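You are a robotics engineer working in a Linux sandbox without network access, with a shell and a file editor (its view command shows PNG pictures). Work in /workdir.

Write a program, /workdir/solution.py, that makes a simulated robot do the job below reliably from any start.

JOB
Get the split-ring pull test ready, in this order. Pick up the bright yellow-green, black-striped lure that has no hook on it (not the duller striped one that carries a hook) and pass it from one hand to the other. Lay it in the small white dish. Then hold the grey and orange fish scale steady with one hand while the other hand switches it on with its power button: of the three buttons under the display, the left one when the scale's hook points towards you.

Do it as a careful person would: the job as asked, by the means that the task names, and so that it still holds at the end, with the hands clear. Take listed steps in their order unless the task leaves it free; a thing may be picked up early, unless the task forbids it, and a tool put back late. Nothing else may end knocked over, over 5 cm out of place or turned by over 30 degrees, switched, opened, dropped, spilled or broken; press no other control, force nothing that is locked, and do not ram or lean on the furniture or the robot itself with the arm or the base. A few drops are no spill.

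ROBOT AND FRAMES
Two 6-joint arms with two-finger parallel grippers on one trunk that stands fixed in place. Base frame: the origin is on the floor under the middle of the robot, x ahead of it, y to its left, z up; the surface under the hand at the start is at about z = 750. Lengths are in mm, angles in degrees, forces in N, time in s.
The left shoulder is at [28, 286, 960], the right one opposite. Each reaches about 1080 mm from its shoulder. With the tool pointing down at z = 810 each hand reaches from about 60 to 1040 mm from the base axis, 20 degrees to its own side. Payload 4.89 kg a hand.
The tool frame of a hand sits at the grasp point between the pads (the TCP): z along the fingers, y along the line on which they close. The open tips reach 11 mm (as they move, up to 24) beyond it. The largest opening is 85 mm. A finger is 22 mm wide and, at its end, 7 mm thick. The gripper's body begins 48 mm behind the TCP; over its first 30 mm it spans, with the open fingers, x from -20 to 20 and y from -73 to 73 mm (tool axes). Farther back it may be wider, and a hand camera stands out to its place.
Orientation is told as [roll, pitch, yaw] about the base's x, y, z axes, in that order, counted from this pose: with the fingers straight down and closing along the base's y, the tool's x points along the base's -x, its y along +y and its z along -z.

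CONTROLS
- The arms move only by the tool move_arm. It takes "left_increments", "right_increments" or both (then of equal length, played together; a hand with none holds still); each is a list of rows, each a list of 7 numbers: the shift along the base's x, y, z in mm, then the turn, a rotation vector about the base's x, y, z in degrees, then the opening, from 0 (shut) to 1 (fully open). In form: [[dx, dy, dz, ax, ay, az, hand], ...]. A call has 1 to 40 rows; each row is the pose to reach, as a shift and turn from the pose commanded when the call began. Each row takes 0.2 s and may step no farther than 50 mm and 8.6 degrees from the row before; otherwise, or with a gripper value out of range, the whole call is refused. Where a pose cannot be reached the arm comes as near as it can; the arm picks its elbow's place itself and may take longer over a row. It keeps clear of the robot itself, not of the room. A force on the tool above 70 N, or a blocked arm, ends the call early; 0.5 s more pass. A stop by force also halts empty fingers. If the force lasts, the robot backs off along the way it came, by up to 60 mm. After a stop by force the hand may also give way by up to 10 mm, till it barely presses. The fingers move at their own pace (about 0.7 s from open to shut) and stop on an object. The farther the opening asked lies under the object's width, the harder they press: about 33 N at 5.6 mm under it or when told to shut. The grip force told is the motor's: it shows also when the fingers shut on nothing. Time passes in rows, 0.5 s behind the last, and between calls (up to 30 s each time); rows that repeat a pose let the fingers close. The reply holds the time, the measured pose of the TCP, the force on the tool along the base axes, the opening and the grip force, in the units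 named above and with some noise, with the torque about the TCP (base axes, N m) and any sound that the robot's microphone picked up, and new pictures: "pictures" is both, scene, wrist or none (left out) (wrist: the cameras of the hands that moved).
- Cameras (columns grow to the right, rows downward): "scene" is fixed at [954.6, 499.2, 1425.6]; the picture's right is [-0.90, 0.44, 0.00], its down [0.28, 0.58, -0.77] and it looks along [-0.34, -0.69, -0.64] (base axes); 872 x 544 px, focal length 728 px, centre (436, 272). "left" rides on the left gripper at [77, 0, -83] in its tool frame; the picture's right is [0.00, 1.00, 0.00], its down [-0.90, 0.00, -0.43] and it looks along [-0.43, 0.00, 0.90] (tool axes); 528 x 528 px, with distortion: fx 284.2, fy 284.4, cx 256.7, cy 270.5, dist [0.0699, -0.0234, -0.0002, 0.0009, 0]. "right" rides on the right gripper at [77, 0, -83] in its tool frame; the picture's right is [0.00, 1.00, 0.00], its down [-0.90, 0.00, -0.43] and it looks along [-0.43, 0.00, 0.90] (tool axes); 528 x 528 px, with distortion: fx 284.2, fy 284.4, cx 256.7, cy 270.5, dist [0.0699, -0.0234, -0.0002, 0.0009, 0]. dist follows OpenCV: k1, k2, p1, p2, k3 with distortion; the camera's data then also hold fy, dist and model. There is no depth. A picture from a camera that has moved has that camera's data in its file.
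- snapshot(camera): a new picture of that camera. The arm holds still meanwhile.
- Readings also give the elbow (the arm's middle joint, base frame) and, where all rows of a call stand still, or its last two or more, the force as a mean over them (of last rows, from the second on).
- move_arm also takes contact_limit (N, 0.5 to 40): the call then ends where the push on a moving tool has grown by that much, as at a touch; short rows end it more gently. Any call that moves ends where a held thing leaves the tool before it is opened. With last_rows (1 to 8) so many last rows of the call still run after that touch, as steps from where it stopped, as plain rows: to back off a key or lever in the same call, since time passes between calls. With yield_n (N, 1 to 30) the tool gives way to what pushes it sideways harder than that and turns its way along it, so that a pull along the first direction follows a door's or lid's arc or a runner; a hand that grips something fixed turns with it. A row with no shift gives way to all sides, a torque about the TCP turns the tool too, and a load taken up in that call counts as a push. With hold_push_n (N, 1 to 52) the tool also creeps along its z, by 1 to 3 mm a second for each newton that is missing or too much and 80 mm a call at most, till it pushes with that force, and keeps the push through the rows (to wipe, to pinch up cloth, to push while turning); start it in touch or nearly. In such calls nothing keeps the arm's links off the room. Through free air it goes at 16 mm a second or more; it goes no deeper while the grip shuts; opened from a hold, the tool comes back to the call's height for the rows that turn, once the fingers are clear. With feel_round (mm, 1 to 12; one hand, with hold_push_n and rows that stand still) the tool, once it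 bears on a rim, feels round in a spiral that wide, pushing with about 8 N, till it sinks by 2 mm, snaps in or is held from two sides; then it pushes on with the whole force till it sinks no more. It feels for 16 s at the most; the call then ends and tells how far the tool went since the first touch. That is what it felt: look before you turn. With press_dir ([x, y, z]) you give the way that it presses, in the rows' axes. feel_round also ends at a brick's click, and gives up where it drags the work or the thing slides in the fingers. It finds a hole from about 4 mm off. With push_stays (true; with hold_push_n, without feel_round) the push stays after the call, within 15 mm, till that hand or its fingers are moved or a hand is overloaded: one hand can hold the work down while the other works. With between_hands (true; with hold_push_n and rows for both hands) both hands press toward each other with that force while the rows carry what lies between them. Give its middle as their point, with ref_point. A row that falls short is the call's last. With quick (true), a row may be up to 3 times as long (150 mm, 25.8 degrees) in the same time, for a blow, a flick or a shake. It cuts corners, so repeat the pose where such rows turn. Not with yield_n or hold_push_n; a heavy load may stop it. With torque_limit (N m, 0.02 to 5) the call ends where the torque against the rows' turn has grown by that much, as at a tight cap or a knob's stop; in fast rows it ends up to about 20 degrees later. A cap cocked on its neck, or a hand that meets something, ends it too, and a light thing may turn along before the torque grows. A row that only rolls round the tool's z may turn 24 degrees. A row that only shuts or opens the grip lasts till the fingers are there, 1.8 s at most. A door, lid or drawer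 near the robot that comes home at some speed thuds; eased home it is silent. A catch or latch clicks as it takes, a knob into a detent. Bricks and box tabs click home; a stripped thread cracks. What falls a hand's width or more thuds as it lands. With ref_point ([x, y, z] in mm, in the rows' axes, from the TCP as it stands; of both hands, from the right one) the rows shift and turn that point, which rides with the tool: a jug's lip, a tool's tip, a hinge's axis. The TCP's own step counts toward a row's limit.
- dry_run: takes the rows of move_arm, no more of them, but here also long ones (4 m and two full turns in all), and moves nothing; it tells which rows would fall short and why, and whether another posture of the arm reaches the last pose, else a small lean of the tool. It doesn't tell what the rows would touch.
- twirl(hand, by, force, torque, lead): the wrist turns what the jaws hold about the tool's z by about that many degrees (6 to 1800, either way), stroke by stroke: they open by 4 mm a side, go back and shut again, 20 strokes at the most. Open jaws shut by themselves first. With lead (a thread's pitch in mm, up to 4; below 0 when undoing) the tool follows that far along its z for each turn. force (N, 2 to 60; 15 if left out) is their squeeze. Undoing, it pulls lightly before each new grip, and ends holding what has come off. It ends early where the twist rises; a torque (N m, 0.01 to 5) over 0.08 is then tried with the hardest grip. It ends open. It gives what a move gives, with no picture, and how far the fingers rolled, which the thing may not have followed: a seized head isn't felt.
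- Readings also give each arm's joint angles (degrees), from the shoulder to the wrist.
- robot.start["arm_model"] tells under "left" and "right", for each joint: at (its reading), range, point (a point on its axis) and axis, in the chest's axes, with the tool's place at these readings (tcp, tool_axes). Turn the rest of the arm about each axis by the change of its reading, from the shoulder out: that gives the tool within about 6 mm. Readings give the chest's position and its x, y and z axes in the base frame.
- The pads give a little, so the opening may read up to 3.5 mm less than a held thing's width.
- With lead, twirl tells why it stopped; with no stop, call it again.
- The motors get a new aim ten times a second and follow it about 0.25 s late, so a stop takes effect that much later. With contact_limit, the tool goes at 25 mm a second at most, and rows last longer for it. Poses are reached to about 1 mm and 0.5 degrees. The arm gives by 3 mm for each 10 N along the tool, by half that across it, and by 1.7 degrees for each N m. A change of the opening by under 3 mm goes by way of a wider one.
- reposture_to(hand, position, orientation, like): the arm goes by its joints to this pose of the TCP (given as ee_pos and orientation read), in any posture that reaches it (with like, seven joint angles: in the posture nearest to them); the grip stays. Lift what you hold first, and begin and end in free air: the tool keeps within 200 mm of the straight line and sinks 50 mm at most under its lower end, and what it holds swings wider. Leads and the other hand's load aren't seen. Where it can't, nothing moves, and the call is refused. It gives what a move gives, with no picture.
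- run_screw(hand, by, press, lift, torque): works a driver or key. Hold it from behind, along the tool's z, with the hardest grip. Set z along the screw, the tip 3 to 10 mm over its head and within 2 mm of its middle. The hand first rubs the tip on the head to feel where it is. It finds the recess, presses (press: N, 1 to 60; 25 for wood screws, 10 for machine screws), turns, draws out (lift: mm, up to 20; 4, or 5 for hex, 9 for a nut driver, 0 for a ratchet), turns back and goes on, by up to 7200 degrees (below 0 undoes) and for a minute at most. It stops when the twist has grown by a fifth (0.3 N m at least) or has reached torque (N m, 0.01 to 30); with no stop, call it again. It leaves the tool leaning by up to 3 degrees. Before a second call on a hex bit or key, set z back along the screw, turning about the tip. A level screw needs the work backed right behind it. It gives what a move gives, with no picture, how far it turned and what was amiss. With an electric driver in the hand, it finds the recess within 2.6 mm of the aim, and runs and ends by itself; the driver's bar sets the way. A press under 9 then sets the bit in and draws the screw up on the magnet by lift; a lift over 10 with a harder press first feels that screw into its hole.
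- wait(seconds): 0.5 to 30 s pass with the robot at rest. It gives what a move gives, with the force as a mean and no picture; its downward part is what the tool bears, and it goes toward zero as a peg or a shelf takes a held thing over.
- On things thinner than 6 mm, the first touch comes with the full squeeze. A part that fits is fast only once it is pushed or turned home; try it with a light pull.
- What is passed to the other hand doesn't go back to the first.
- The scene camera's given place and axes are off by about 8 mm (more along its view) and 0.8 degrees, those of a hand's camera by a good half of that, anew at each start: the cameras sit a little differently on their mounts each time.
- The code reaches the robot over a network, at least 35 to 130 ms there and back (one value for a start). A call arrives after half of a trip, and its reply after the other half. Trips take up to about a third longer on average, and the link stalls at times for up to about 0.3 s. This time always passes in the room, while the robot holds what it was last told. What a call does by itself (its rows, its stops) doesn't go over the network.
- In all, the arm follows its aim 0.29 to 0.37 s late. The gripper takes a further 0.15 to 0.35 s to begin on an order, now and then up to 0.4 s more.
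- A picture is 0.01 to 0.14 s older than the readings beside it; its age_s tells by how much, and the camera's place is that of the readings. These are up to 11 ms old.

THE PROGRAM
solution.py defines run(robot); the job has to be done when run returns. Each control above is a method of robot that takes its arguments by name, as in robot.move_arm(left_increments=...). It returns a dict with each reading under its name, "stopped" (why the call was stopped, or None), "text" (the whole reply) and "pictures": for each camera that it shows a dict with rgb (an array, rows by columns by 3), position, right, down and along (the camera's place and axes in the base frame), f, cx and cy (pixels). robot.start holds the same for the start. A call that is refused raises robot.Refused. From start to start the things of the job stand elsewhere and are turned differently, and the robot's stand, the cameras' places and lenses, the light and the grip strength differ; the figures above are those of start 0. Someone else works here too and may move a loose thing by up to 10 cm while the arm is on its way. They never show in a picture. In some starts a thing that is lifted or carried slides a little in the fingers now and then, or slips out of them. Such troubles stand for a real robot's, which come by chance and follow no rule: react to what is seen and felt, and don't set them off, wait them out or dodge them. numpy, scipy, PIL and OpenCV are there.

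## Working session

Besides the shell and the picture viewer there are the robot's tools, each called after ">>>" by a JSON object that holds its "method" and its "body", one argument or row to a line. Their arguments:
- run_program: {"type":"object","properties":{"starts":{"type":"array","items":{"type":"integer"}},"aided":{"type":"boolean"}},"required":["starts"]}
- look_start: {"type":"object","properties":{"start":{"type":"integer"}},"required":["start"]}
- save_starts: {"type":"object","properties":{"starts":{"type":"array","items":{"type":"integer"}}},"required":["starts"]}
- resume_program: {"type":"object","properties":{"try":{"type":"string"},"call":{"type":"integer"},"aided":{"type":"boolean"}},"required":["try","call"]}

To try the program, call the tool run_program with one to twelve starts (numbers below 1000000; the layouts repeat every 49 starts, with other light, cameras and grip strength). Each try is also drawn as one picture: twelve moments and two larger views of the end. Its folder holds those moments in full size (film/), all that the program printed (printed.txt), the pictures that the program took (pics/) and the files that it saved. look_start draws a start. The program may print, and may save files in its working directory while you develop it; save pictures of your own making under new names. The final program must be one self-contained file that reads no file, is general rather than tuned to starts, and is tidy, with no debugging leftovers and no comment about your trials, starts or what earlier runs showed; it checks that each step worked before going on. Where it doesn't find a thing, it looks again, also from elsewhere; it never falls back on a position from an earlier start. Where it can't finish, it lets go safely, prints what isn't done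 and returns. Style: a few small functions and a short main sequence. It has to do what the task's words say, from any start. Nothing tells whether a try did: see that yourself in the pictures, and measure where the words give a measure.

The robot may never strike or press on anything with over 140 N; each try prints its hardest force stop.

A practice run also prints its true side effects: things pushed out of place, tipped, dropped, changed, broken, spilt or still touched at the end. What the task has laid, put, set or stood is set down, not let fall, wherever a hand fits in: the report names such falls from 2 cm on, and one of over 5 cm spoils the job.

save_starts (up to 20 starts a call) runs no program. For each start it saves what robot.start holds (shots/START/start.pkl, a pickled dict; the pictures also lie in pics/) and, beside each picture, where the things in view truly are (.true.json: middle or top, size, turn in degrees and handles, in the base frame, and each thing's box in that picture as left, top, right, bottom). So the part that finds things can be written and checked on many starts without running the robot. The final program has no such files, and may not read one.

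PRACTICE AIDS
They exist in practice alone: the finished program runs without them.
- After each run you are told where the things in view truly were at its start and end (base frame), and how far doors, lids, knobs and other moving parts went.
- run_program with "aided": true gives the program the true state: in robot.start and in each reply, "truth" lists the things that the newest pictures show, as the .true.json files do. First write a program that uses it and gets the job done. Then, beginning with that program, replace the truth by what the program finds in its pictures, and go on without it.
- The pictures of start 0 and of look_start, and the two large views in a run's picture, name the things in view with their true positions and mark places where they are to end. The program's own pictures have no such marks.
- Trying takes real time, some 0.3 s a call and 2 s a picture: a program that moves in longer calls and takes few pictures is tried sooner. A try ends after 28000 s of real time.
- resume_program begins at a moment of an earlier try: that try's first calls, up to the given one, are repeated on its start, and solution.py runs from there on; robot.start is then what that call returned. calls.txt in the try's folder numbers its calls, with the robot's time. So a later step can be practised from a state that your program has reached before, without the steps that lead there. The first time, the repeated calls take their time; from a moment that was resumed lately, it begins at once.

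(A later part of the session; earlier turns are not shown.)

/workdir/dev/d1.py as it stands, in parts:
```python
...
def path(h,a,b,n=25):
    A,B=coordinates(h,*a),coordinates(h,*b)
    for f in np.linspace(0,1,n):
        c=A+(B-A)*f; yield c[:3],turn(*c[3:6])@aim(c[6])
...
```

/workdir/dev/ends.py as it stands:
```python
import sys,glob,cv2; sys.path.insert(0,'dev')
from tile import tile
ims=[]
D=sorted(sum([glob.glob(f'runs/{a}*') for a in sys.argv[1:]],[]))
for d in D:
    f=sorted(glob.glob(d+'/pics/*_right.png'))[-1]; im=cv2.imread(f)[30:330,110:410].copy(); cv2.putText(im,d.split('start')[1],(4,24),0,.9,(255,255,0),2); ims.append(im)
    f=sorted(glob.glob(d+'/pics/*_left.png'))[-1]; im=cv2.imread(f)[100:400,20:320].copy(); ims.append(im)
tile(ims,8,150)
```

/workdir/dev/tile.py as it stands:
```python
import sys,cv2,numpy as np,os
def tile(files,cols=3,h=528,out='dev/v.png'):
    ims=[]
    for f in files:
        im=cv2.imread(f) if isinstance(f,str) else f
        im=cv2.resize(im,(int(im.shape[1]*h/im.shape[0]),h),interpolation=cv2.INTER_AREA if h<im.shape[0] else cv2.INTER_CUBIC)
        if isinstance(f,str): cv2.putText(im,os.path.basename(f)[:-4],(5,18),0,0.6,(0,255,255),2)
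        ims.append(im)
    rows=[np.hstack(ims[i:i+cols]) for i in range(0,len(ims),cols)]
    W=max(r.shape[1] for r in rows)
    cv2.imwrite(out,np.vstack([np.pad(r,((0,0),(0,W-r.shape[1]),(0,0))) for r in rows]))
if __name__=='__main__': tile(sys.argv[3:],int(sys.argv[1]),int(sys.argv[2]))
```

>>> {"method": "run_program", "body": {
  "starts": [2458,15733,41209,88126,129450,203871,267344,350618,472903,615287,749931,893562]
}}

```text
start 2458: the program ran to its end; ended at 132 s after 63 calls; force stops 0; side effects: none; picture: runs/024_start2458/film.png
truly, at the start (base frame, mm): lime lure middle [764.0, 327.0, 756.0], turned -155.0 degrees; trinket dish middle [615.0, -88.0, 762.0], turned 4.0 degrees; fish scale middle [955.0, -35.0, 764.0], turned -91.0 degrees; scale power button middle [948.0, -18.0, 780.0], slid to -0.0 (shut 0.0, open 2.0); treble hook middle [900.0, 196.0, 757.0], turned 170.0 degrees; charging cord middle [910.0, 515.0, 755.0]; lamp shade middle [1064.0, 449.0, 999.0], turned to -0.0 degrees (shut -35.0, open 50.0); scale hook middle [831.0, -33.0, 757.0], turned to -0.1 degrees (shut -100.0, open 100.0); shad lure middle [934.0, 181.0, 757.0], turned -99.0 degrees; treble hook middle [908.0, 146.0, 757.0], turned 175.0 degrees; earphone lead middle [992.0, 376.0, 751.0]; earbud middle [985.0, 487.0, 756.0], turned 125.0 degrees; left earbud cord middle [1006.0, 429.0, 753.0]; battery lid middle [900.0, -35.0, 778.0], turned to -0.0 degrees (shut 0.0, open 120.0); lamp knob middle [1108.0, 442.0, 1076.0], turned to 0.0 degrees (shut 0.0, open 90.0); perch lure middle [1021.0, 266.0, 757.0], turned -81.0 degrees
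truly, at the end (base frame, mm): lime lure middle [613.0, -87.0, 768.0], turned 4.0 degrees; trinket dish middle [615.0, -88.0, 762.0], turned 4.0 degrees; fish scale middle [956.0, -36.0, 764.0], turned -91.0 degrees; scale power button middle [950.0, -18.0, 780.0], slid to -0.0 (shut 0.0, open 2.0); charging cord middle [910.0, 515.0, 755.0]; shad lure middle [934.0, 181.0, 757.0], turned -99.0 degrees; earphone lead middle [992.0, 376.0, 751.0]; earbud middle [985.0, 487.0, 756.0], turned 125.0 degrees; left earbud cord middle [1006.0, 429.0, 753.0]
truly, parts that move: scale power button slides from 0 (shut) to 2 (open) mm: -0 at the start, -0 to 1.5 on the way, -0 at the end; lamp shade turns from -35 (shut) to 50 (open) degrees: -0 at the start, -0 to -0 on the way, -0 at the end; scale hook turns from -100 (shut) to 100 (open) degrees: -0.1 at the start, -0.2 to 1.4 on the way, -0.2 at the end; battery lid turns from 0 (shut) to 120 (open) degrees: -0 at the start, -0 to -0 on the way, -0 at the end; lamp knob turns from 0 (shut) to 90 (open) degrees: 0 at the start, 0 to 0 on the way, 0 at the end; link pack lid turns from 0 (shut) to 170 (open) degrees: -0 at the start, -0 to -0 on the way, -0 at the end; scale unit button slides from 0 (shut) to 2 (open) mm: -0 at the start, -0 to -0 on the way, -0 at the end; scale zero button slides from 0 (shut) to 2 (open) mm: -0 at the start, -0 to -0 on the way, -0 at the end
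Done.

start 15733: the program ran to its end; ended at 136 s after 63 calls; force stops 0; side effects: none; picture: runs/024_start15733/film.png
truly, at the start (base frame, mm): lime lure middle [539.0, 182.0, 756.0], turned 157.0 degrees; trinket dish middle [737.0, -66.0, 762.0], turned 143.0 degrees; fish scale middle [999.0, 77.0, 764.0], turned -87.0 degrees; scale power button middle [991.0, 94.0, 780.0], slid to -0.0 (shut 0.0, open 2.0); treble hook middle [900.0, 246.0, 757.0], turned 170.0 degrees; treble hook middle [908.0, 196.0, 757.0], turned 175.0 degrees; charging cord middle [910.0, 565.0, 755.0]; shad lure middle [934.0, 231.0, 757.0], turned -99.0 degrees
truly, at the end (base frame, mm): lime lure middle [736.0, -68.0, 768.0], turned 2.0 degrees; trinket dish middle [736.0, -66.0, 762.0], turned 143.0 degrees; fish scale middle [999.0, 76.0, 764.0], turned -86.0 degrees; scale power button middle [992.0, 94.0, 780.0], slid to -0.0 (shut 0.0, open 2.0); shad lure middle [934.0, 231.0, 757.0], turned -99.0 degrees; charging cord middle [910.0, 565.0, 755.0]; scale hook middle [875.0, 70.0, 757.0], turned to -1.4 degrees (shut -100.0, open 100.0); earphone lead middle [992.0, 426.0, 751.0]; scale ring middle [902.0, 70.0, 764.0], turned to 15.1 degrees (shut -100.0, open 100.0); load stem middle [912.0, 71.0, 764.0], slid to -0.0 (shut -1.0, open 6.0)
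truly, parts that move: scale power button slides from 0 (shut) to 2 (open) mm: -0 at the start, -0 to 1.4 on the way, -0 at the end; scale hook turns from -100 (shut) to 100 (open) degrees: -0.1 at the start, -1.6 to -0.1 on the way, -1.4 at the end; load stem slides from -1 (shut) to 6 (open) mm: -0 at the start, -0 to -0 on the way, -0 at the end; battery lid turns from 0 (shut) to 120 (open) degrees: -0 at the start, -0 to -0 on the way, -0 at the end; scale unit button slides from 0 (shut) to 2 (open) mm: -0 at the start, -0 to -0 on the way, -0 at the end; scale zero button slides from 0 (shut) to 2 (open) mm: -0 at the start, -0 to -0 on the way, -0 at the end; scroll wheel turns from 0 (shut) to 360 (open) degrees: 0 at the start, 0 to 0 on the way, 0 at the end; link pack lid turns from 0 (shut) to 170 (open) degrees: -0 at the start, -0 to -0 on the way, -0 at the end
Done.

start 41209: the program ran to its end; ended at 131 s after 63 calls; force stops 0; side effects: none; picture: runs/024_start41209/film.png
truly, at the start (base frame, mm): lime lure middle [603.0, 8.0, 756.0], turned -169.0 degrees; trinket dish middle [554.0, -232.0, 762.0], turned 150.0 degrees; fish scale middle [955.0, 15.0, 764.0], turned -91.0 degrees; scale power button middle [949.0, 32.0, 780.0], slid to -0.0 (shut 0.0, open 2.0); treble hook middle [900.0, 246.0, 757.0], turned 170.0 degrees; treble hook middle [908.0, 196.0, 757.0], turned 175.0 degrees; shad lure middle [934.0, 231.0, 757.0], turned -99.0 degrees; scale hook middle [831.0, 17.0, 757.0], turned to -0.1 degrees (shut -100.0, open 100.0); small link pack middle [967.0, 165.0, 754.0], turned -77.0 degrees; load stem middle [868.0, 16.0, 764.0], slid to -0.0 (shut -1.0, open 6.0); battery lid middle [900.0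, 15.0, 778.0], turned to -0.0 degrees (shut 0.0, open 120.0); lamp shade middle [1064.0, 499.0, 999.0], turned to -0.0 degrees (shut -35.0, open 50.0); earphone lead middle [992.0, 426.0, 751.0]; perch lure middle [1021.0, 316.0, 757.0], turned -81.0 degrees; link pack lid middle [1003.0, 170.0, 760.0], turned to -0.0 degrees (shut 0.0, open 170.0); treble hook middle [1030.0, 250.0, 758.0], turned -88.0 degrees
truly, at the end (base frame, mm): lime lure middle [551.0, -235.0, 768.0], turned 2.0 degrees; trinket dish middle [553.0, -232.0, 762.0], turned 150.0 degrees; fish scale middle [954.0, 16.0, 764.0], turned -91.0 degrees; scale power button middle [947.0, 33.0, 780.0], slid to -0.0 (shut 0.0, open 2.0); treble hook middle [908.0, 196.0, 757.0], turned 175.0 degrees; shad lure middle [934.0, 231.0, 757.0], turned -99.0 degrees; charging cord middle [910.0, 565.0, 755.0]; earphone lead middle [992.0, 426.0, 751.0]; scale hook middle [829.0, 17.0, 757.0], turned to 2.4 degrees (shut -100.0, open 100.0)
truly, parts that move: scale power button slides from 0 (shut) to 2 (open) mm: -0 at the start, -0 to 1.4 on the way, -0 at the end; scale hook turns from -100 (shut) to 100 (open) degrees: -0.1 at the start, -0.1 to 3.1 on the way, 2.4 at the end; load stem slides from -1 (shut) to 6 (open) mm: -0 at the start, -0 to -0 on the way, -0 at the end; battery lid turns from 0 (shut) to 120 (open) degrees: -0 at the start, -0 to -0 on the way, -0 at the end; lamp shade turns from -35 (shut) to 50 (open) degrees: -0 at the start, -0 to -0 on the way, -0 at the end; link pack lid turns from 0 (shut) to 170 (open) degrees: -0 at the start, -0 to -0 on the way, -0 at the end; scale unit button slides from 0 (shut) to 2 (open) mm: -0 at the start, -0 to -0 on the way, -0 at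 the end; scale zero button slides from 0 (shut) to 2 (open) mm: -0 at the start, -0 to -0 on the way, -0 at the end
Done.

start 88126: the program ran to its end; ended at 132 s after 65 calls; force stops 0; side effects: none; picture: runs/024_start88126/film.png
truly, at the start (base frame, mm): lime lure middle [740.0, 97.0, 756.0], turned -35.0 degrees; trinket dish middle [753.0, -252.0, 762.0], turned -133.0 degrees; fish scale middle [937.0, 48.0, 764.0], turned -95.0 degrees; scale power button middle [932.0, 66.0, 780.0], slid to -0.0 (shut 0.0, open 2.0); scale hook middle [813.0, 59.0, 757.0], turned to -0.1 degrees (shut -100.0, open 100.0); load stem middle [850.0, 55.0, 764.0], slid to -0.0 (shut -1.0, open 6.0); treble hook middle [900.0, 246.0, 757.0], turned 170.0 degrees; battery lid middle [882.0, 52.0, 778.0], turned to -0.0 degrees (shut 0.0, open 120.0); treble hook middle [908.0, 196.0, 757.0], turned 175.0 degrees; shad lure middle [934.0, 231.0, 757.0], turned -99.0 degrees; scale zero button middle [930.0, 49.0, 780.0], slid to -0.0 (shut 0.0, open 2.0)
truly, at the end (base frame, mm): lime lure middle [753.0, -255.0, 768.0], turned -4.0 degrees; trinket dish middle [753.0, -252.0, 762.0], turned -133.0 degrees; fish scale middle [938.0, 47.0, 764.0], turned -94.0 degrees; scale power button middle [933.0, 65.0, 780.0], slid to -0.0 (shut 0.0, open 2.0); treble hook middle [908.0, 196.0, 757.0], turned 175.0 degrees; shad lure middle [934.0, 231.0, 757.0], turned -99.0 degrees; split ring middle [922.0, 195.0, 756.0], turned 175.0 degrees; scale hook middle [814.0, 58.0, 757.0], turned to -1.8 degrees (shut -100.0, open 100.0); charging cord middle [910.0, 565.0, 755.0]; scale ring middle [841.0, 54.0, 764.0], turned to 15.1 degrees (shut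 -100.0, open 100.0); load stem middle [851.0, 54.0, 764.0], slid to 0.0 (shut -1.0, open 6.0); earphone lead middle [992.0, 426.0, 751.0]; battery lid catch middle [868.0, 38.0, 778.0], turned to -0.0 degrees (shut 0.0, open 30.0); battery lid middle [884.0, 51.0, 778.0], turned to -0.0 degrees (shut 0.0, open 120.0)
truly, parts that move: scale power button slides from 0 (shut) to 2 (open) mm: -0 at the start, -0 to 1.4 on the way, -0 at the end; scale hook turns from -100 (shut) to 100 (open) degrees: -0.1 at the start, -3.1 to -0.1 on the way, -1.8 at the end; load stem slides from -1 (shut) to 6 (open) mm: -0 at the start, -0 to -0 on the way, 0 at the end; battery lid turns from 0 (shut) to 120 (open) degrees: -0 at the start, -0 to -0 on the way, -0 at the end; scale zero button slides from 0 (shut) to 2 (open) mm: -0 at the start, -0 to -0 on the way, -0 at the end; scale ring turns from -100 (shut) to 100 (open) degrees: 15.1 at the start, 15.1 to 15.3 on the way, 15.1 at the end; scale unit button slides from 0 (shut) to 2 (open) mm: -0 at the start, -0 to -0 on the way, -0 at the end; link pack lid turns from 0 (shut) to 170 (open) degrees: -0 at the start, -0 to -0 on the way, -0 at the end
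Done.

start 129450: the program ran to its end; ended at 133 s after 63 calls; force stops 0; side effects: none; picture: runs/024_start129450/film.png
truly, at the start (base frame, mm): lime lure middle [574.0, 220.0, 756.0], turned -56.0 degrees; trinket dish middle [724.0, -132.0, 762.0], turned -98.0 degrees; fish scale middle [955.0, -35.0, 764.0], turned -91.0 degrees; scale power button middle [948.0, -18.0, 780.0], slid to -0.0 (shut 0.0, open 2.0); treble hook middle [900.0, 196.0, 757.0], turned 170.0 degrees; scale hook middle [831.0, -33.0, 757.0], turned to -0.1 degrees (shut -100.0, open 100.0); treble hook middle [908.0, 146.0, 757.0], turned 175.0 degrees; load stem middle [868.0, -34.0, 764.0], slid to -0.0 (shut -1.0, open 6.0); shad lure middle [934.0, 181.0, 757.0], turned -99.0 degrees; battery lid middle [900.0, -35.0, 778.0], turned to -0.0 degrees (shut 0.0, open 120.0); scale unit button middle [948.0, -53.0, 780.0], slid to -0.0 (shut 0.0, open 2.0)
truly, at the end (base frame, mm): lime lure middle [723.0, -131.0, 768.0], turned 4.0 degrees; trinket dish middle [724.0, -132.0, 762.0], turned -99.0 degrees; fish scale middle [955.0, -36.0, 764.0], turned -90.0 degrees; scale power button middle [949.0, -18.0, 780.0], slid to -0.0 (shut 0.0, open 2.0); treble hook middle [900.0, 196.0, 757.0], turned 170.0 degrees; charging cord middle [910.0, 515.0, 755.0]; treble hook middle [908.0, 146.0, 757.0], turned 175.0 degrees; shad lure middle [934.0, 181.0, 757.0], turned -99.0 degrees; earphone lead middle [992.0, 376.0, 751.0]; earbud middle [985.0, 487.0, 756.0], turned 125.0 degrees
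truly, parts that move: scale power button slides from 0 (shut) to 2 (open) mm: -0 at the start, -0 to 1.5 on the way, -0 at the end; scale hook turns from -100 (shut) to 100 (open) degrees: -0.1 at the start, -3.1 to -0.1 on the way, -3.1 at the end; load stem slides from -1 (shut) to 6 (open) mm: -0 at the start, -0 to -0 on the way, -0 at the end; battery lid turns from 0 (shut) to 120 (open) degrees: -0 at the start, -0 to -0 on the way, -0 at the end; scale unit button slides from 0 (shut) to 2 (open) mm: -0 at the start, -0 to -0 on the way, -0 at the end; link pack lid turns from 0 (shut) to 170 (open) degrees: -0 at the start, -0 to -0 on the way, -0 at the end; scale zero button slides from 0 (shut) to 2 (open) mm: -0 at the start, -0 to -0 on the way, -0 at the end; scroll wheel turns from 0 (shut) to 360 (open) degrees: 0 at the start, 0 to 0 on the way, 0 at the end
Done.

start 203871: the program ran to its end; ended at 129 s after 64 calls; force stops 0; side effects: none; picture: runs/024_start203871/film.png
truly, at the start (base frame, mm): lime lure middle [692.0, -81.0, 756.0], turned 79.0 degrees; trinket dish middle [620.0, -302.0, 762.0], turned 173.0 degrees; fish scale middle [1005.0, -35.0, 764.0], turned -91.0 degrees; scale power button middle [998.0, -18.0, 780.0], slid to -0.0 (shut 0.0, open 2.0); scale hook middle [881.0, -33.0, 757.0], turned to -0.1 degrees (shut -100.0, open 100.0); load stem middle [918.0, -34.0, 764.0], slid to -0.0 (shut -1.0, open 6.0); battery lid middle [950.0, -35.0, 778.0], turned to -0.0 degrees (shut 0.0, open 120.0)
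truly, at the end (base frame, mm): lime lure middle [616.0, -302.0, 768.0], turned 1.0 degrees; trinket dish middle [619.0, -302.0, 762.0], turned 173.0 degrees; fish scale middle [1004.0, -36.0, 764.0], turned -91.0 degrees; scale power button middle [997.0, -18.0, 780.0], slid to -0.0 (shut 0.0, open 2.0)
truly, parts that move: scale power button slides from 0 (shut) to 2 (open) mm: -0 at the start, -0 to 1.4 on the way, -0 at the end; scale hook turns from -100 (shut) to 100 (open) degrees: -0.1 at the start, -0.1 to 2.1 on the way, 0.5 at the end; load stem slides from -1 (shut) to 6 (open) mm: -0 at the start, -0 to -0 on the way, -0 at the end; battery lid turns from 0 (shut) to 120 (open) degrees: -0 at the start, -0 to -0 on the way, -0 at the end; scale unit button slides from 0 (shut) to 2 (open) mm: -0 at the start, -0 to -0 on the way, -0 at the end; scale zero button slides from 0 (shut) to 2 (open) mm: -0 at the start, -0 to -0 on the way, -0 at the end; link pack lid turns from 0 (shut) to 170 (open) degrees: -0 at the start, -0 to -0 on the way, -0 at the end; scale ring turns from -100 (shut) to 100 (open) degrees: 15.1 at the start, 15 to 15.1 on the way, 15.1 at the end
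Done.

start 267344: the program ran to its end; ended at 135 s after 63 calls; force stops 0; side effects: none; picture: runs/024_start267344/film.png
truly, at the start (base frame, mm): lime lure middle [603.0, 8.0, 756.0], turned -169.0 degrees; trinket dish middle [554.0, -232.0, 762.0], turned 150.0 degrees; fish scale middle [955.0, 15.0, 764.0], turned -91.0 degrees; scale power button middle [949.0, 33.0, 780.0], slid to -0.0 (shut 0.0, open 2.0); treble hook middle [900.0, 246.0, 757.0], turned 170.0 degrees; treble hook middle [908.0, 196.0, 757.0], turned 175.0 degrees; shad lure middle [934.0, 231.0, 757.0], turned -99.0 degrees; scale hook middle [831.0, 17.0, 757.0], turned to -0.1 degrees (shut -100.0, open 100.0); scale ring middle [857.0, 16.0, 764.0], turned to 15.1 degrees (shut -100.0, open 100.0); load stem middle [868.0, 16.0, 764.0], slid to -0.0 (shut -1.0, open 6.0); small link pack middle [967.0, 166.0, 754.0], turned -77.0 degrees; battery lid middle [900.0, 16.0, 778.0], turned to -0.0 degrees (shut 0.0, open 120.0); battery lid catch middle [886.0, 1.0, 778.0], turned to -0.0 degrees (shut 0.0, open 30.0); link pack lid middle [1003.0, 171.0, 760.0], turned to -0.0 degrees (shut 0.0, open 170.0); perch lure middle [1021.0, 316.0, 757.0], turned -81.0 degrees; earphone lead middle [992.0, 426.0, 751.0]
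truly, at the end (base frame, mm): lime lure middle [550.0, -232.0, 768.0], turned 3.0 degrees; trinket dish middle [552.0, -231.0, 762.0], turned 150.0 degrees; fish scale middle [956.0, 16.0, 764.0], turned -91.0 degrees; scale power button middle [949.0, 33.0, 780.0], slid to -0.0 (shut 0.0, open 2.0); treble hook middle [900.0, 246.0, 757.0], turned 170.0 degrees; treble hook middle [908.0, 196.0, 757.0], turned 175.0 degrees; shad lure middle [934.0, 231.0, 757.0], turned -99.0 degrees; charging cord middle [910.0, 565.0, 755.0]; earphone lead middle [992.0, 426.0, 751.0]; scale hook middle [831.0, 18.0, 757.0], turned to 2.6 degrees (shut -100.0, open 100.0)
truly, parts that move: scale power button slides from 0 (shut) to 2 (open) mm: -0 at the start, -0 to 1.4 on the way, -0 at the end; scale hook turns from -100 (shut) to 100 (open) degrees: -0.1 at the start, -0.1 to 2.6 on the way, 2.6 at the end; scale ring turns from -100 (shut) to 100 (open) degrees: 15.1 at the start, 15.1 to 15.1 on the way, 15.1 at the end; load stem slides from -1 (shut) to 6 (open) mm: -0 at the start, -0 to -0 on the way, -0 at the end; battery lid turns from 0 (shut) to 120 (open) degrees: -0 at the start, -0 to -0 on the way, -0 at the end; battery lid catch turns from 0 (shut) to 30 (open) degrees: -0 at the start, -0 to -0 on the way, -0 at the end; link pack lid turns from 0 (shut) to 170 (open) degrees: -0 at the start, -0 to -0 on the way, -0 at the end; scale zero button slides from 0 (shut) to 2 (open) mm: -0 at the start, -0 to -0 on the way, -0 at the end
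Done.

start 350618: the program ran to its end; ended at 131 s after 63 calls; force stops 0; side effects: none; picture: runs/024_start350618/film.png
truly, at the start (base frame, mm): lime lure middle [705.0, 271.0, 756.0], turned 148.0 degrees; trinket dish middle [601.0, 15.0, 762.0], turned 72.0 degrees; fish scale middle [1005.0, -35.0, 764.0], turned -91.0 degrees; scale power button middle [998.0, -18.0, 780.0], slid to -0.0 (shut 0.0, open 2.0); scale hook middle [881.0, -33.0, 757.0], turned to -0.1 degrees (shut -100.0, open 100.0); battery lid middle [950.0, -35.0, 778.0], turned to -0.0 degrees (shut 0.0, open 120.0)
truly, at the end (base frame, mm): lime lure middle [600.0, 16.0, 775.0], turned 3.0 degrees; trinket dish middle [600.0, 15.0, 762.0], turned 71.0 degrees; fish scale middle [1005.0, -34.0, 764.0], turned -91.0 degrees; scale power button middle [998.0, -17.0, 780.0], slid to -0.0 (shut 0.0, open 2.0); treble hook middle [950.0, 196.0, 757.0], turned 170.0 degrees; charging cord middle [960.0, 515.0, 755.0]; treble hook middle [958.0, 146.0, 757.0], turned 175.0 degrees
truly, parts that move: scale power button slides from 0 (shut) to 2 (open) mm: -0 at the start, -0 to 1.4 on the way, -0 at the end; scale hook turns from -100 (shut) to 100 (open) degrees: -0.1 at the start, -1 to 1.5 on the way, 1.5 at the end; battery lid turns from 0 (shut) to 120 (open) degrees: -0 at the start, -0 to -0 on the way, -0 at the end; link pack lid turns from 0 (shut) to 170 (open) degrees: -0 at the start, -0 to -0 on the way, -0 at the end; scale unit button slides from 0 (shut) to 2 (open) mm: -0 at the start, -0 to -0 on the way, -0 at the end; scale zero button slides from 0 (shut) to 2 (open) mm: -0 at the start, -0 to -0 on the way, -0 at the end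; scale ring turns from -100 (shut) to 100 (open) degrees: 15.1 at the start, 15 to 15.4 on the way, 15.1 at the end; load stem slides from -1 (shut) to 6 (open) mm: -0 at the start, -0 to -0 on the way, -0 at the end
Done.

start 472903: the program ran to its end; ended at 134 s after 64 calls; force stops 0; side effects: none; picture: runs/024_start472903/film.png
truly, at the start (base frame, mm): lime lure middle [539.0, 182.0, 756.0], turned 157.0 degrees; trinket dish middle [737.0, -66.0, 762.0], turned 143.0 degrees; fish scale middle [999.0, 77.0, 764.0], turned -87.0 degrees; scale power button middle [991.0, 94.0, 780.0], slid to -0.0 (shut 0.0, open 2.0); treble hook middle [900.0, 246.0, 757.0], turned 170.0 degrees; treble hook middle [908.0, 196.0, 757.0], turned 175.0 degrees; shad lure middle [934.0, 231.0, 757.0], turned -99.0 degrees
truly, at the end (base frame, mm): lime lure middle [730.0, -67.0, 768.0], turned 4.0 degrees; trinket dish middle [736.0, -66.0, 762.0], turned 144.0 degrees; fish scale middle [998.0, 76.0, 764.0], turned -88.0 degrees; scale power button middle [991.0, 93.0, 780.0], slid to -0.0 (shut 0.0, open 2.0); shad lure middle [934.0, 231.0, 757.0], turned -99.0 degrees; charging cord middle [910.0, 565.0, 755.0]; scale hook middle [874.0, 71.0, 757.0], turned to 1.9 degrees (shut -100.0, open 100.0); earphone lead middle [992.0, 426.0, 751.0]; scale ring middle [901.0, 72.0, 764.0], turned to 15.1 degrees (shut -100.0, open 100.0); load stem middle [911.0, 72.0, 764.0], slid to -0.0 (shut -1.0, open 6.0)
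truly, parts that move: scale power button slides from 0 (shut) to 2 (open) mm: -0 at the start, -0 to 1.4 on the way, -0 at the end; scale hook turns from -100 (shut) to 100 (open) degrees: -0.1 at the start, -0.1 to 4.2 on the way, 1.9 at the end; battery lid turns from 0 (shut) to 120 (open) degrees: -0 at the start, -0 to -0 on the way, -0 at the end; scale unit button slides from 0 (shut) to 2 (open) mm: -0 at the start, -0 to -0 on the way, -0 at the end; scale zero button slides from 0 (shut) to 2 (open) mm: -0 at the start, -0 to -0 on the way, -0 at the end; scroll wheel turns from 0 (shut) to 360 (open) degrees: 0 at the start, 0 to 0 on the way, 0 at the end; link pack lid turns from 0 (shut) to 170 (open) degrees: -0 at the start, -0 to -0 on the way, -0 at the end; scale ring turns from -100 (shut) to 100 (open) degrees: 15.1 at the start, 15.1 to 15.2 on the way, 15.1 at the end
Done.

start 615287: the program ran to its end; ended at 131 s after 63 calls; force stops 0; side effects: none; picture: runs/024_start615287/film.png
truly, at the start (base frame, mm): lime lure middle [767.0, 257.0, 756.0], turned 170.0 degrees; trinket dish middle [558.0, -220.0, 762.0], turned 76.0 degrees; fish scale middle [955.0, -35.0, 764.0], turned -91.0 degrees; scale power button middle [948.0, -18.0, 780.0], slid to -0.0 (shut 0.0, open 2.0); treble hook middle [900.0, 196.0, 757.0], turned 170.0 degrees; treble hook middle [908.0, 146.0, 757.0], turned 175.0 degrees; shad lure middle [934.0, 181.0, 757.0], turned -99.0 degrees; scale hook middle [831.0, -33.0, 757.0], turned to -0.1 degrees (shut -100.0, open 100.0); load stem middle [868.0, -34.0, 764.0], slid to -0.0 (shut -1.0, open 6.0); battery lid middle [900.0, -35.0, 778.0], turned to -0.0 degrees (shut 0.0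, open 120.0); small link pack middle [967.0, 115.0, 754.0], turned -77.0 degrees; link pack lid middle [1003.0, 120.0, 760.0], turned to -0.0 degrees (shut 0.0, open 170.0); scale zero button middle [948.0, -35.0, 780.0], slid to -0.0 (shut 0.0, open 2.0); perch lure middle [1021.0, 266.0, 757.0], turned -81.0 degrees; treble hook middle [1029.0, 200.0, 758.0], turned -88.0 degrees; earphone lead middle [992.0, 376.0, 751.0]
truly, at the end (base frame, mm): lime lure middle [559.0, -222.0, 768.0], turned 0.0 degrees; trinket dish middle [557.0, -220.0, 762.0], turned 75.0 degrees; fish scale middle [956.0, -36.0, 764.0], turned -90.0 degrees; scale power button middle [950.0, -19.0, 780.0], slid to -0.0 (shut 0.0, open 2.0); treble hook middle [900.0, 196.0, 757.0], turned 170.0 degrees; charging cord middle [910.0, 515.0, 755.0]; treble hook middle [908.0, 146.0, 757.0], turned 175.0 degrees; shad lure middle [934.0, 181.0, 757.0], turned -99.0 degrees
truly, parts that move: scale power button slides from 0 (shut) to 2 (open) mm: -0 at the start, -0 to 1.5 on the way, -0 at the end; scale hook turns from -100 (shut) to 100 (open) degrees: -0.1 at the start, -2.3 to -0.1 on the way, -1.9 at the end; load stem slides from -1 (shut) to 6 (open) mm: -0 at the start, -0 to -0 on the way, -0 at the end; battery lid turns from 0 (shut) to 120 (open) degrees: -0 at the start, -0 to -0 on the way, -0 at the end; link pack lid turns from 0 (shut) to 170 (open) degrees: -0 at the start, -0 to -0 on the way, -0 at the end; scale zero button slides from 0 (shut) to 2 (open) mm: -0 at the start, -0 to -0 on the way, -0 at the end; scale unit button slides from 0 (shut) to 2 (open) mm: -0 at the start, -0 to -0 on the way, -0 at the end; lamp shade turns from -35 (shut) to 50 (open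) degrees: -0 at the start, -0 to -0 on the way, -0 at the end
Done.

start 749931: the program ran to its end; ended at 136 s after 62 calls; force stops 0; side effects: none; picture: runs/024_start749931/film.png
truly, at the start (base frame, mm): lime lure middle [596.0, 102.0, 756.0], turned 104.0 degrees; trinket dish middle [725.0, 39.0, 762.0], turned 80.0 degrees; fish scale middle [1005.0, -85.0, 764.0], turned -91.0 degrees; scale power button middle [998.0, -68.0, 780.0], slid to -0.0 (shut 0.0, open 2.0); treble hook middle [950.0, 146.0, 757.0], turned 170.0 degrees; scale hook middle [881.0, -83.0, 757.0], turned to -0.1 degrees (shut -100.0, open 100.0); treble hook middle [958.0, 96.0, 757.0], turned 175.0 degrees; shad lure middle [984.0, 131.0, 757.0], turned -99.0 degrees; load stem middle [918.0, -84.0, 764.0], slid to -0.0 (shut -1.0, open 6.0); charging cord middle [960.0, 465.0, 755.0]; battery lid catch middle [936.0, -99.0, 778.0], turned to -0.0 degrees (shut 0.0, open 30.0); battery lid middle [950.0, -85.0, 778.0], turned to -0.0 degrees (shut 0.0, open 120.0); earphone lead middle [1042.0, 326.0, 751.0]
truly, at the end (base frame, mm): lime lure middle [727.0, 39.0, 768.0], turned -2.0 degrees; trinket dish middle [725.0, 39.0, 762.0], turned 80.0 degrees; fish scale middle [1003.0, -85.0, 764.0], turned -91.0 degrees; scale power button middle [997.0, -68.0, 780.0], slid to -0.0 (shut 0.0, open 2.0); laptop charger middle [625.0, 740.0, 800.0], turned -90.0 degrees; charging cord middle [960.0, 465.0, 755.0]
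truly, parts that move: scale power button slides from 0 (shut) to 2 (open) mm: -0 at the start, -0 to 1.4 on the way, -0 at the end; scale hook turns from -100 (shut) to 100 (open) degrees: -0.1 at the start, -0.1 to 4 on the way, 3.8 at the end; load stem slides from -1 (shut) to 6 (open) mm: -0 at the start, -0 to -0 on the way, -0 at the end; battery lid catch turns from 0 (shut) to 30 (open) degrees: -0 at the start, -0 to -0 on the way, -0 at the end; battery lid turns from 0 (shut) to 120 (open) degrees: -0 at the start, -0 to -0 on the way, -0 at the end; scale unit button slides from 0 (shut) to 2 (open) mm: -0 at the start, -0 to -0 on the way, -0 at the end; scale zero button slides from 0 (shut) to 2 (open) mm: -0 at the start, -0 to -0 on the way, -0 at the end; link pack lid turns from 0 (shut) to 170 (open) degrees: -0 at the start, -0 to -0 on the way, -0 at the end
Done.

start 893562: the program ran to its end; ended at 131 s after 63 calls; force stops 0; side effects: none; picture: runs/024_start893562/film.png
truly, at the start (base frame, mm): lime lure middle [532.0, 256.0, 756.0], turned -86.0 degrees; trinket dish middle [523.0, 60.0, 762.0], turned -14.0 degrees; fish scale middle [890.0, -4.0, 764.0], turned -85.0 degrees; scale power button middle [882.0, 13.0, 780.0], slid to -0.0 (shut 0.0, open 2.0); charging cord middle [860.0, 515.0, 755.0]; treble hook middle [850.0, 196.0, 757.0], turned 170.0 degrees; earphone lead middle [942.0, 376.0, 751.0]; earbud middle [935.0, 487.0, 756.0], turned 125.0 degrees; left earbud cord middle [956.0, 429.0, 753.0]; shad lure middle [884.0, 181.0, 757.0], turned -99.0 degrees; treble hook middle [858.0, 146.0, 757.0], turned 175.0 degrees; scale hook middle [766.0, -14.0, 757.0], turned to -0.1 degrees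 (shut -100.0, open 100.0); perch lure middle [971.0, 266.0, 757.0], turned -81.0 degrees; micro usb plug middle [974.0, 504.0, 754.0], turned 80.0 degrees; right earbud cord middle [1004.0, 357.0, 752.0]; microphone jack middle [1001.0, 480.0, 753.0], turned -52.0 degrees
truly, at the end (base frame, mm): lime lure middle [522.0, 60.0, 775.0], turned 1.0 degrees; trinket dish middle [521.0, 59.0, 762.0], turned -16.0 degrees; fish scale middle [890.0, -3.0, 764.0], turned -84.0 degrees; scale power button middle [882.0, 14.0, 780.0], slid to -0.0 (shut 0.0, open 2.0); treble hook middle [850.0, 196.0, 757.0], turned 170.0 degrees; treble hook middle [858.0, 146.0, 757.0], turned 175.0 degrees; shad lure middle [884.0, 181.0, 757.0], turned -99.0 degrees; scale hook middle [766.0, -15.0, 757.0], turned to -1.7 degrees (shut -100.0, open 100.0); small link pack middle [917.0, 115.0, 754.0], turned -77.0 degrees; pliers middle [992.0, -552.0, 758.0], turned -82.0 degrees; scale ring middle [793.0, -13.0, 764.0], turned to 15.1 degrees (shut -100.0, open 100.0); small breakaway link middle [944.0, 132.0, 753.0], turned -57.0 degrees; load stem middle [803.0, -12.0, 764.0], slid to 0.0 (shut -1.0, open 6.0)
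truly, parts that move: scale power button slides from 0 (shut) to 2 (open) mm: -0 at the start, -0 to 1.3 on the way, -0 at the end; scale hook turns from -100 (shut) to 100 (open) degrees: -0.1 at the start, -4.7 to -0.1 on the way, -1.7 at the end; battery lid turns from 0 (shut) to 120 (open) degrees: -0 at the start, -0 to -0 on the way, -0 at the end; scale zero button slides from 0 (shut) to 2 (open) mm: -0 at the start, -0 to -0 on the way, -0 at the end; link pack lid turns from 0 (shut) to 170 (open) degrees: -0 at the start, -0 to -0 on the way, -0 at the end; scale unit button slides from 0 (shut) to 2 (open) mm: -0 at the start, -0 to -0 on the way, -0 at the end; scroll wheel turns from 0 (shut) to 360 (open) degrees: 0 at the start, 0 to 0 on the way, 0 at the end; scale ring turns from -100 (shut) to 100 (open) degrees: 15.1 at the start, 15.1 to 15.7 on the way, 15.1 at the end
Done.
```

```bash
cd /workdir && python3 dev/ends.py 024
```

```text
(no output)
```

View /workdir/dev/v.png

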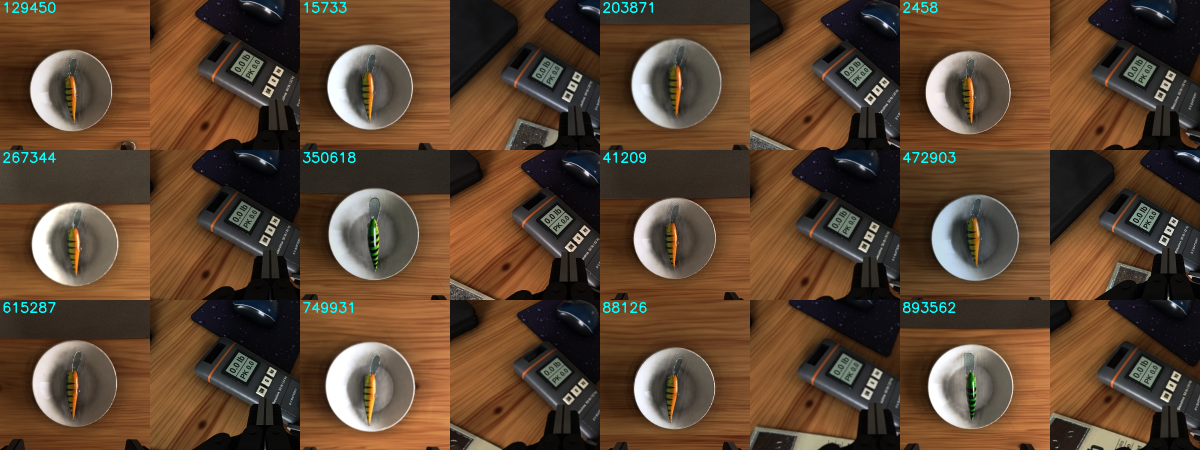

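```bash
cd /workdir && python3 - <<'EOF'
import sys,glob,cv2; sys.path.insert(0,'dev')
from tile import tile
ims=[]
for s in ('350618','893562','41209'):
    d=f'runs/024_start{s}'
    L=sorted(glob.glob(d+'/pics/*_left.png')); R=sorted(glob.glob(d+'/pics/*_right.png'))
    print(s,[f.split('/')[-1][:3] for f in L],[f.split('/')[-1][:3] for f in R])
    n=int(R[2].split('/')[-1][:3])
    before=[f for f in L if int(f.split('/')[-1][:3])<n]
    for f in before[-2:]+[R[2],R[3],R[5],R[-1]]:
        im=cv2.imread(f)[110:410,110:410].copy(); cv2.putText(im,s+' '+f.split('/')[-1][:5],(4,24),0,.8,(255,255,0),2); ims.append(im)
tile(ims,6,230)
EOF
```

```text
350618 ['000', '002', '007', '009', '014', '020', '047', '049', '052', '057', '063'] ['000', '003', '021', '031', '034', '038', '044', '074', '077']
893562 ['000', '002', '007', '009', '014', '020', '048', '050', '053', '058', '065'] ['000', '003', '021', '032', '034', '038', '044', '076', '078']
41209 ['000', '002', '007', '009', '014', '020', '047', '049', '052', '057', '063'] ['000', '003', '021', '031', '034', '038', '044', '074', '076']
```

View /workdir/dev/v.png

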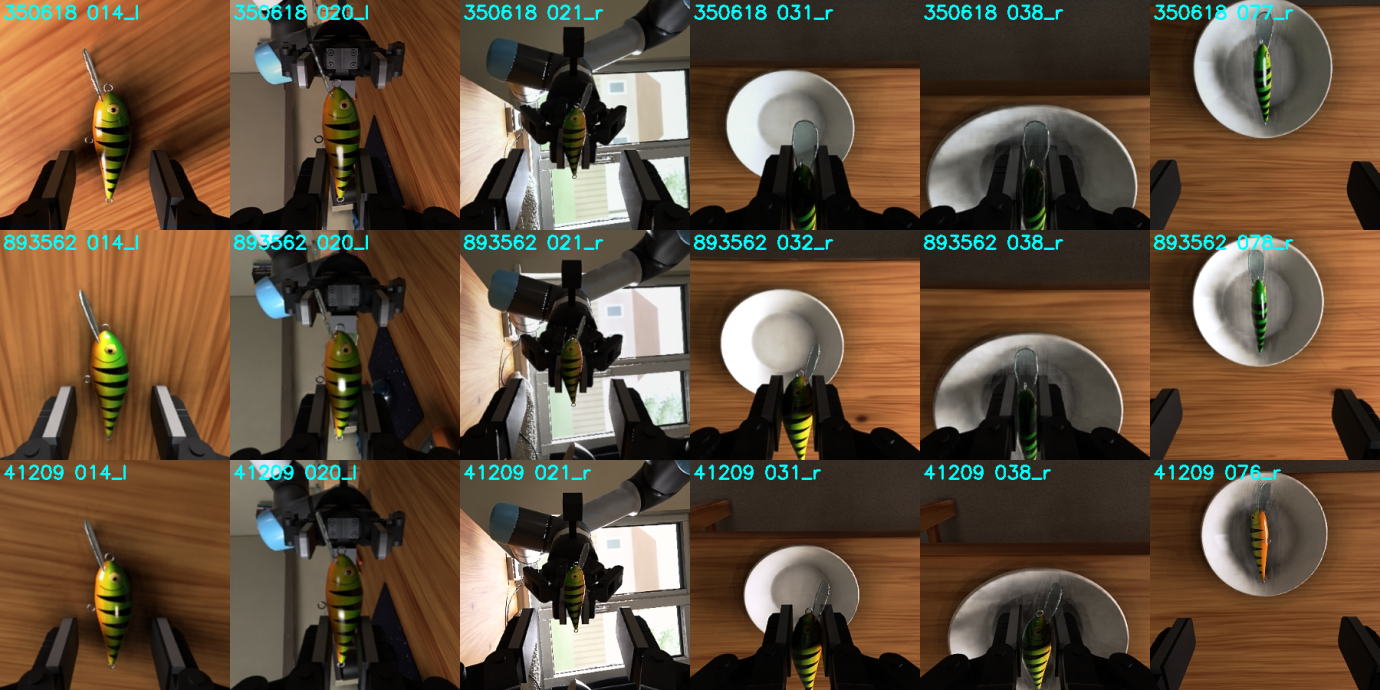

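View /workdir/runs/024_start893562/film.png

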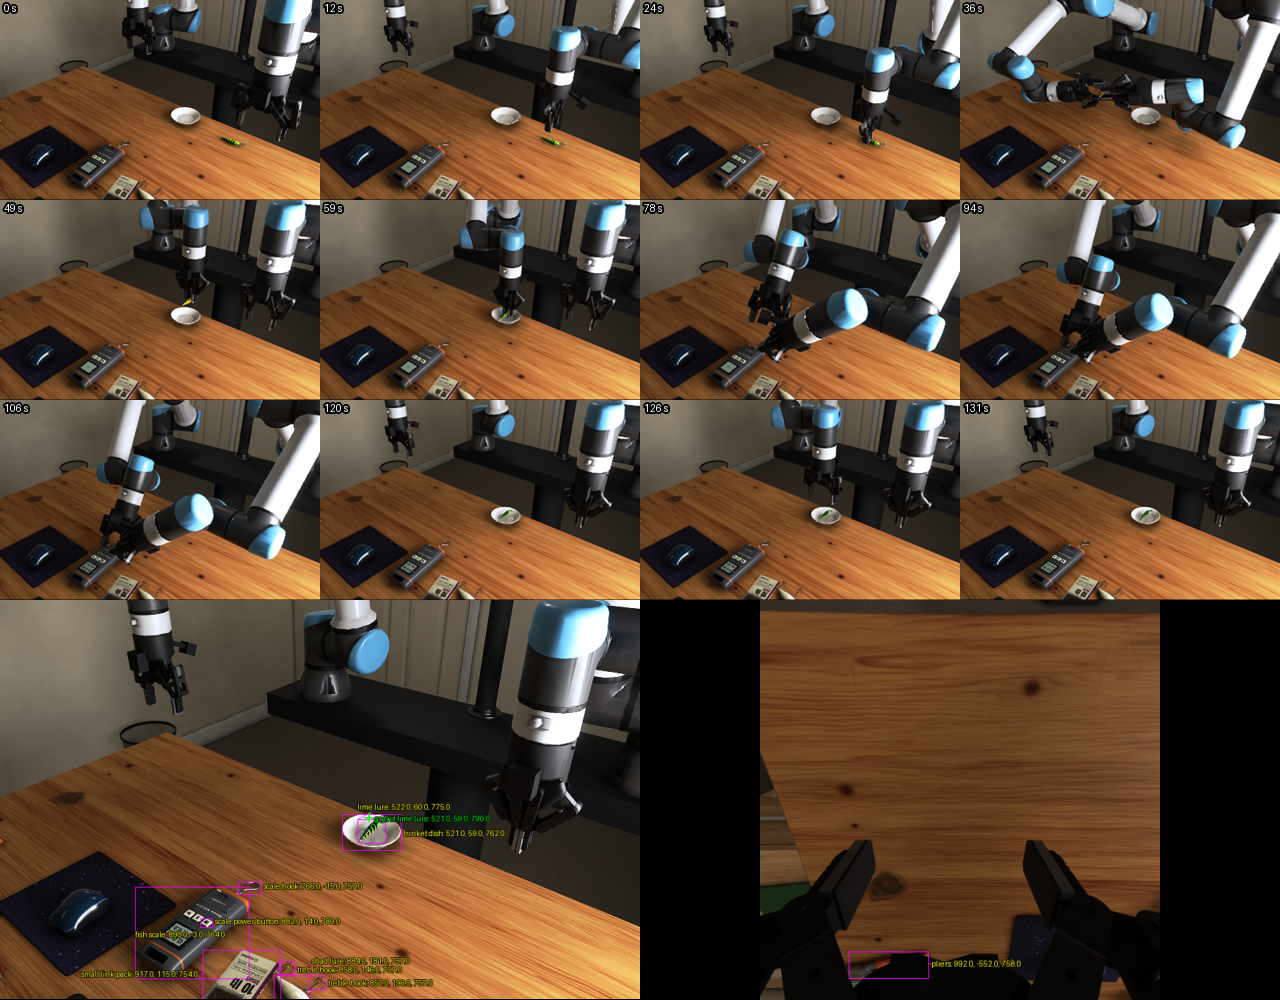

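```bash
cd /workdir && cmp solution.py runs/024_start893562/solution.py && echo "identical to tested file" && python3 -m py_compile solution.py && grep -nE "open\(|truth|imwrite|imread|pickle|LOG" solution.py; grep -c "def run" solution.py
```

```text
identical to tested file
1
```

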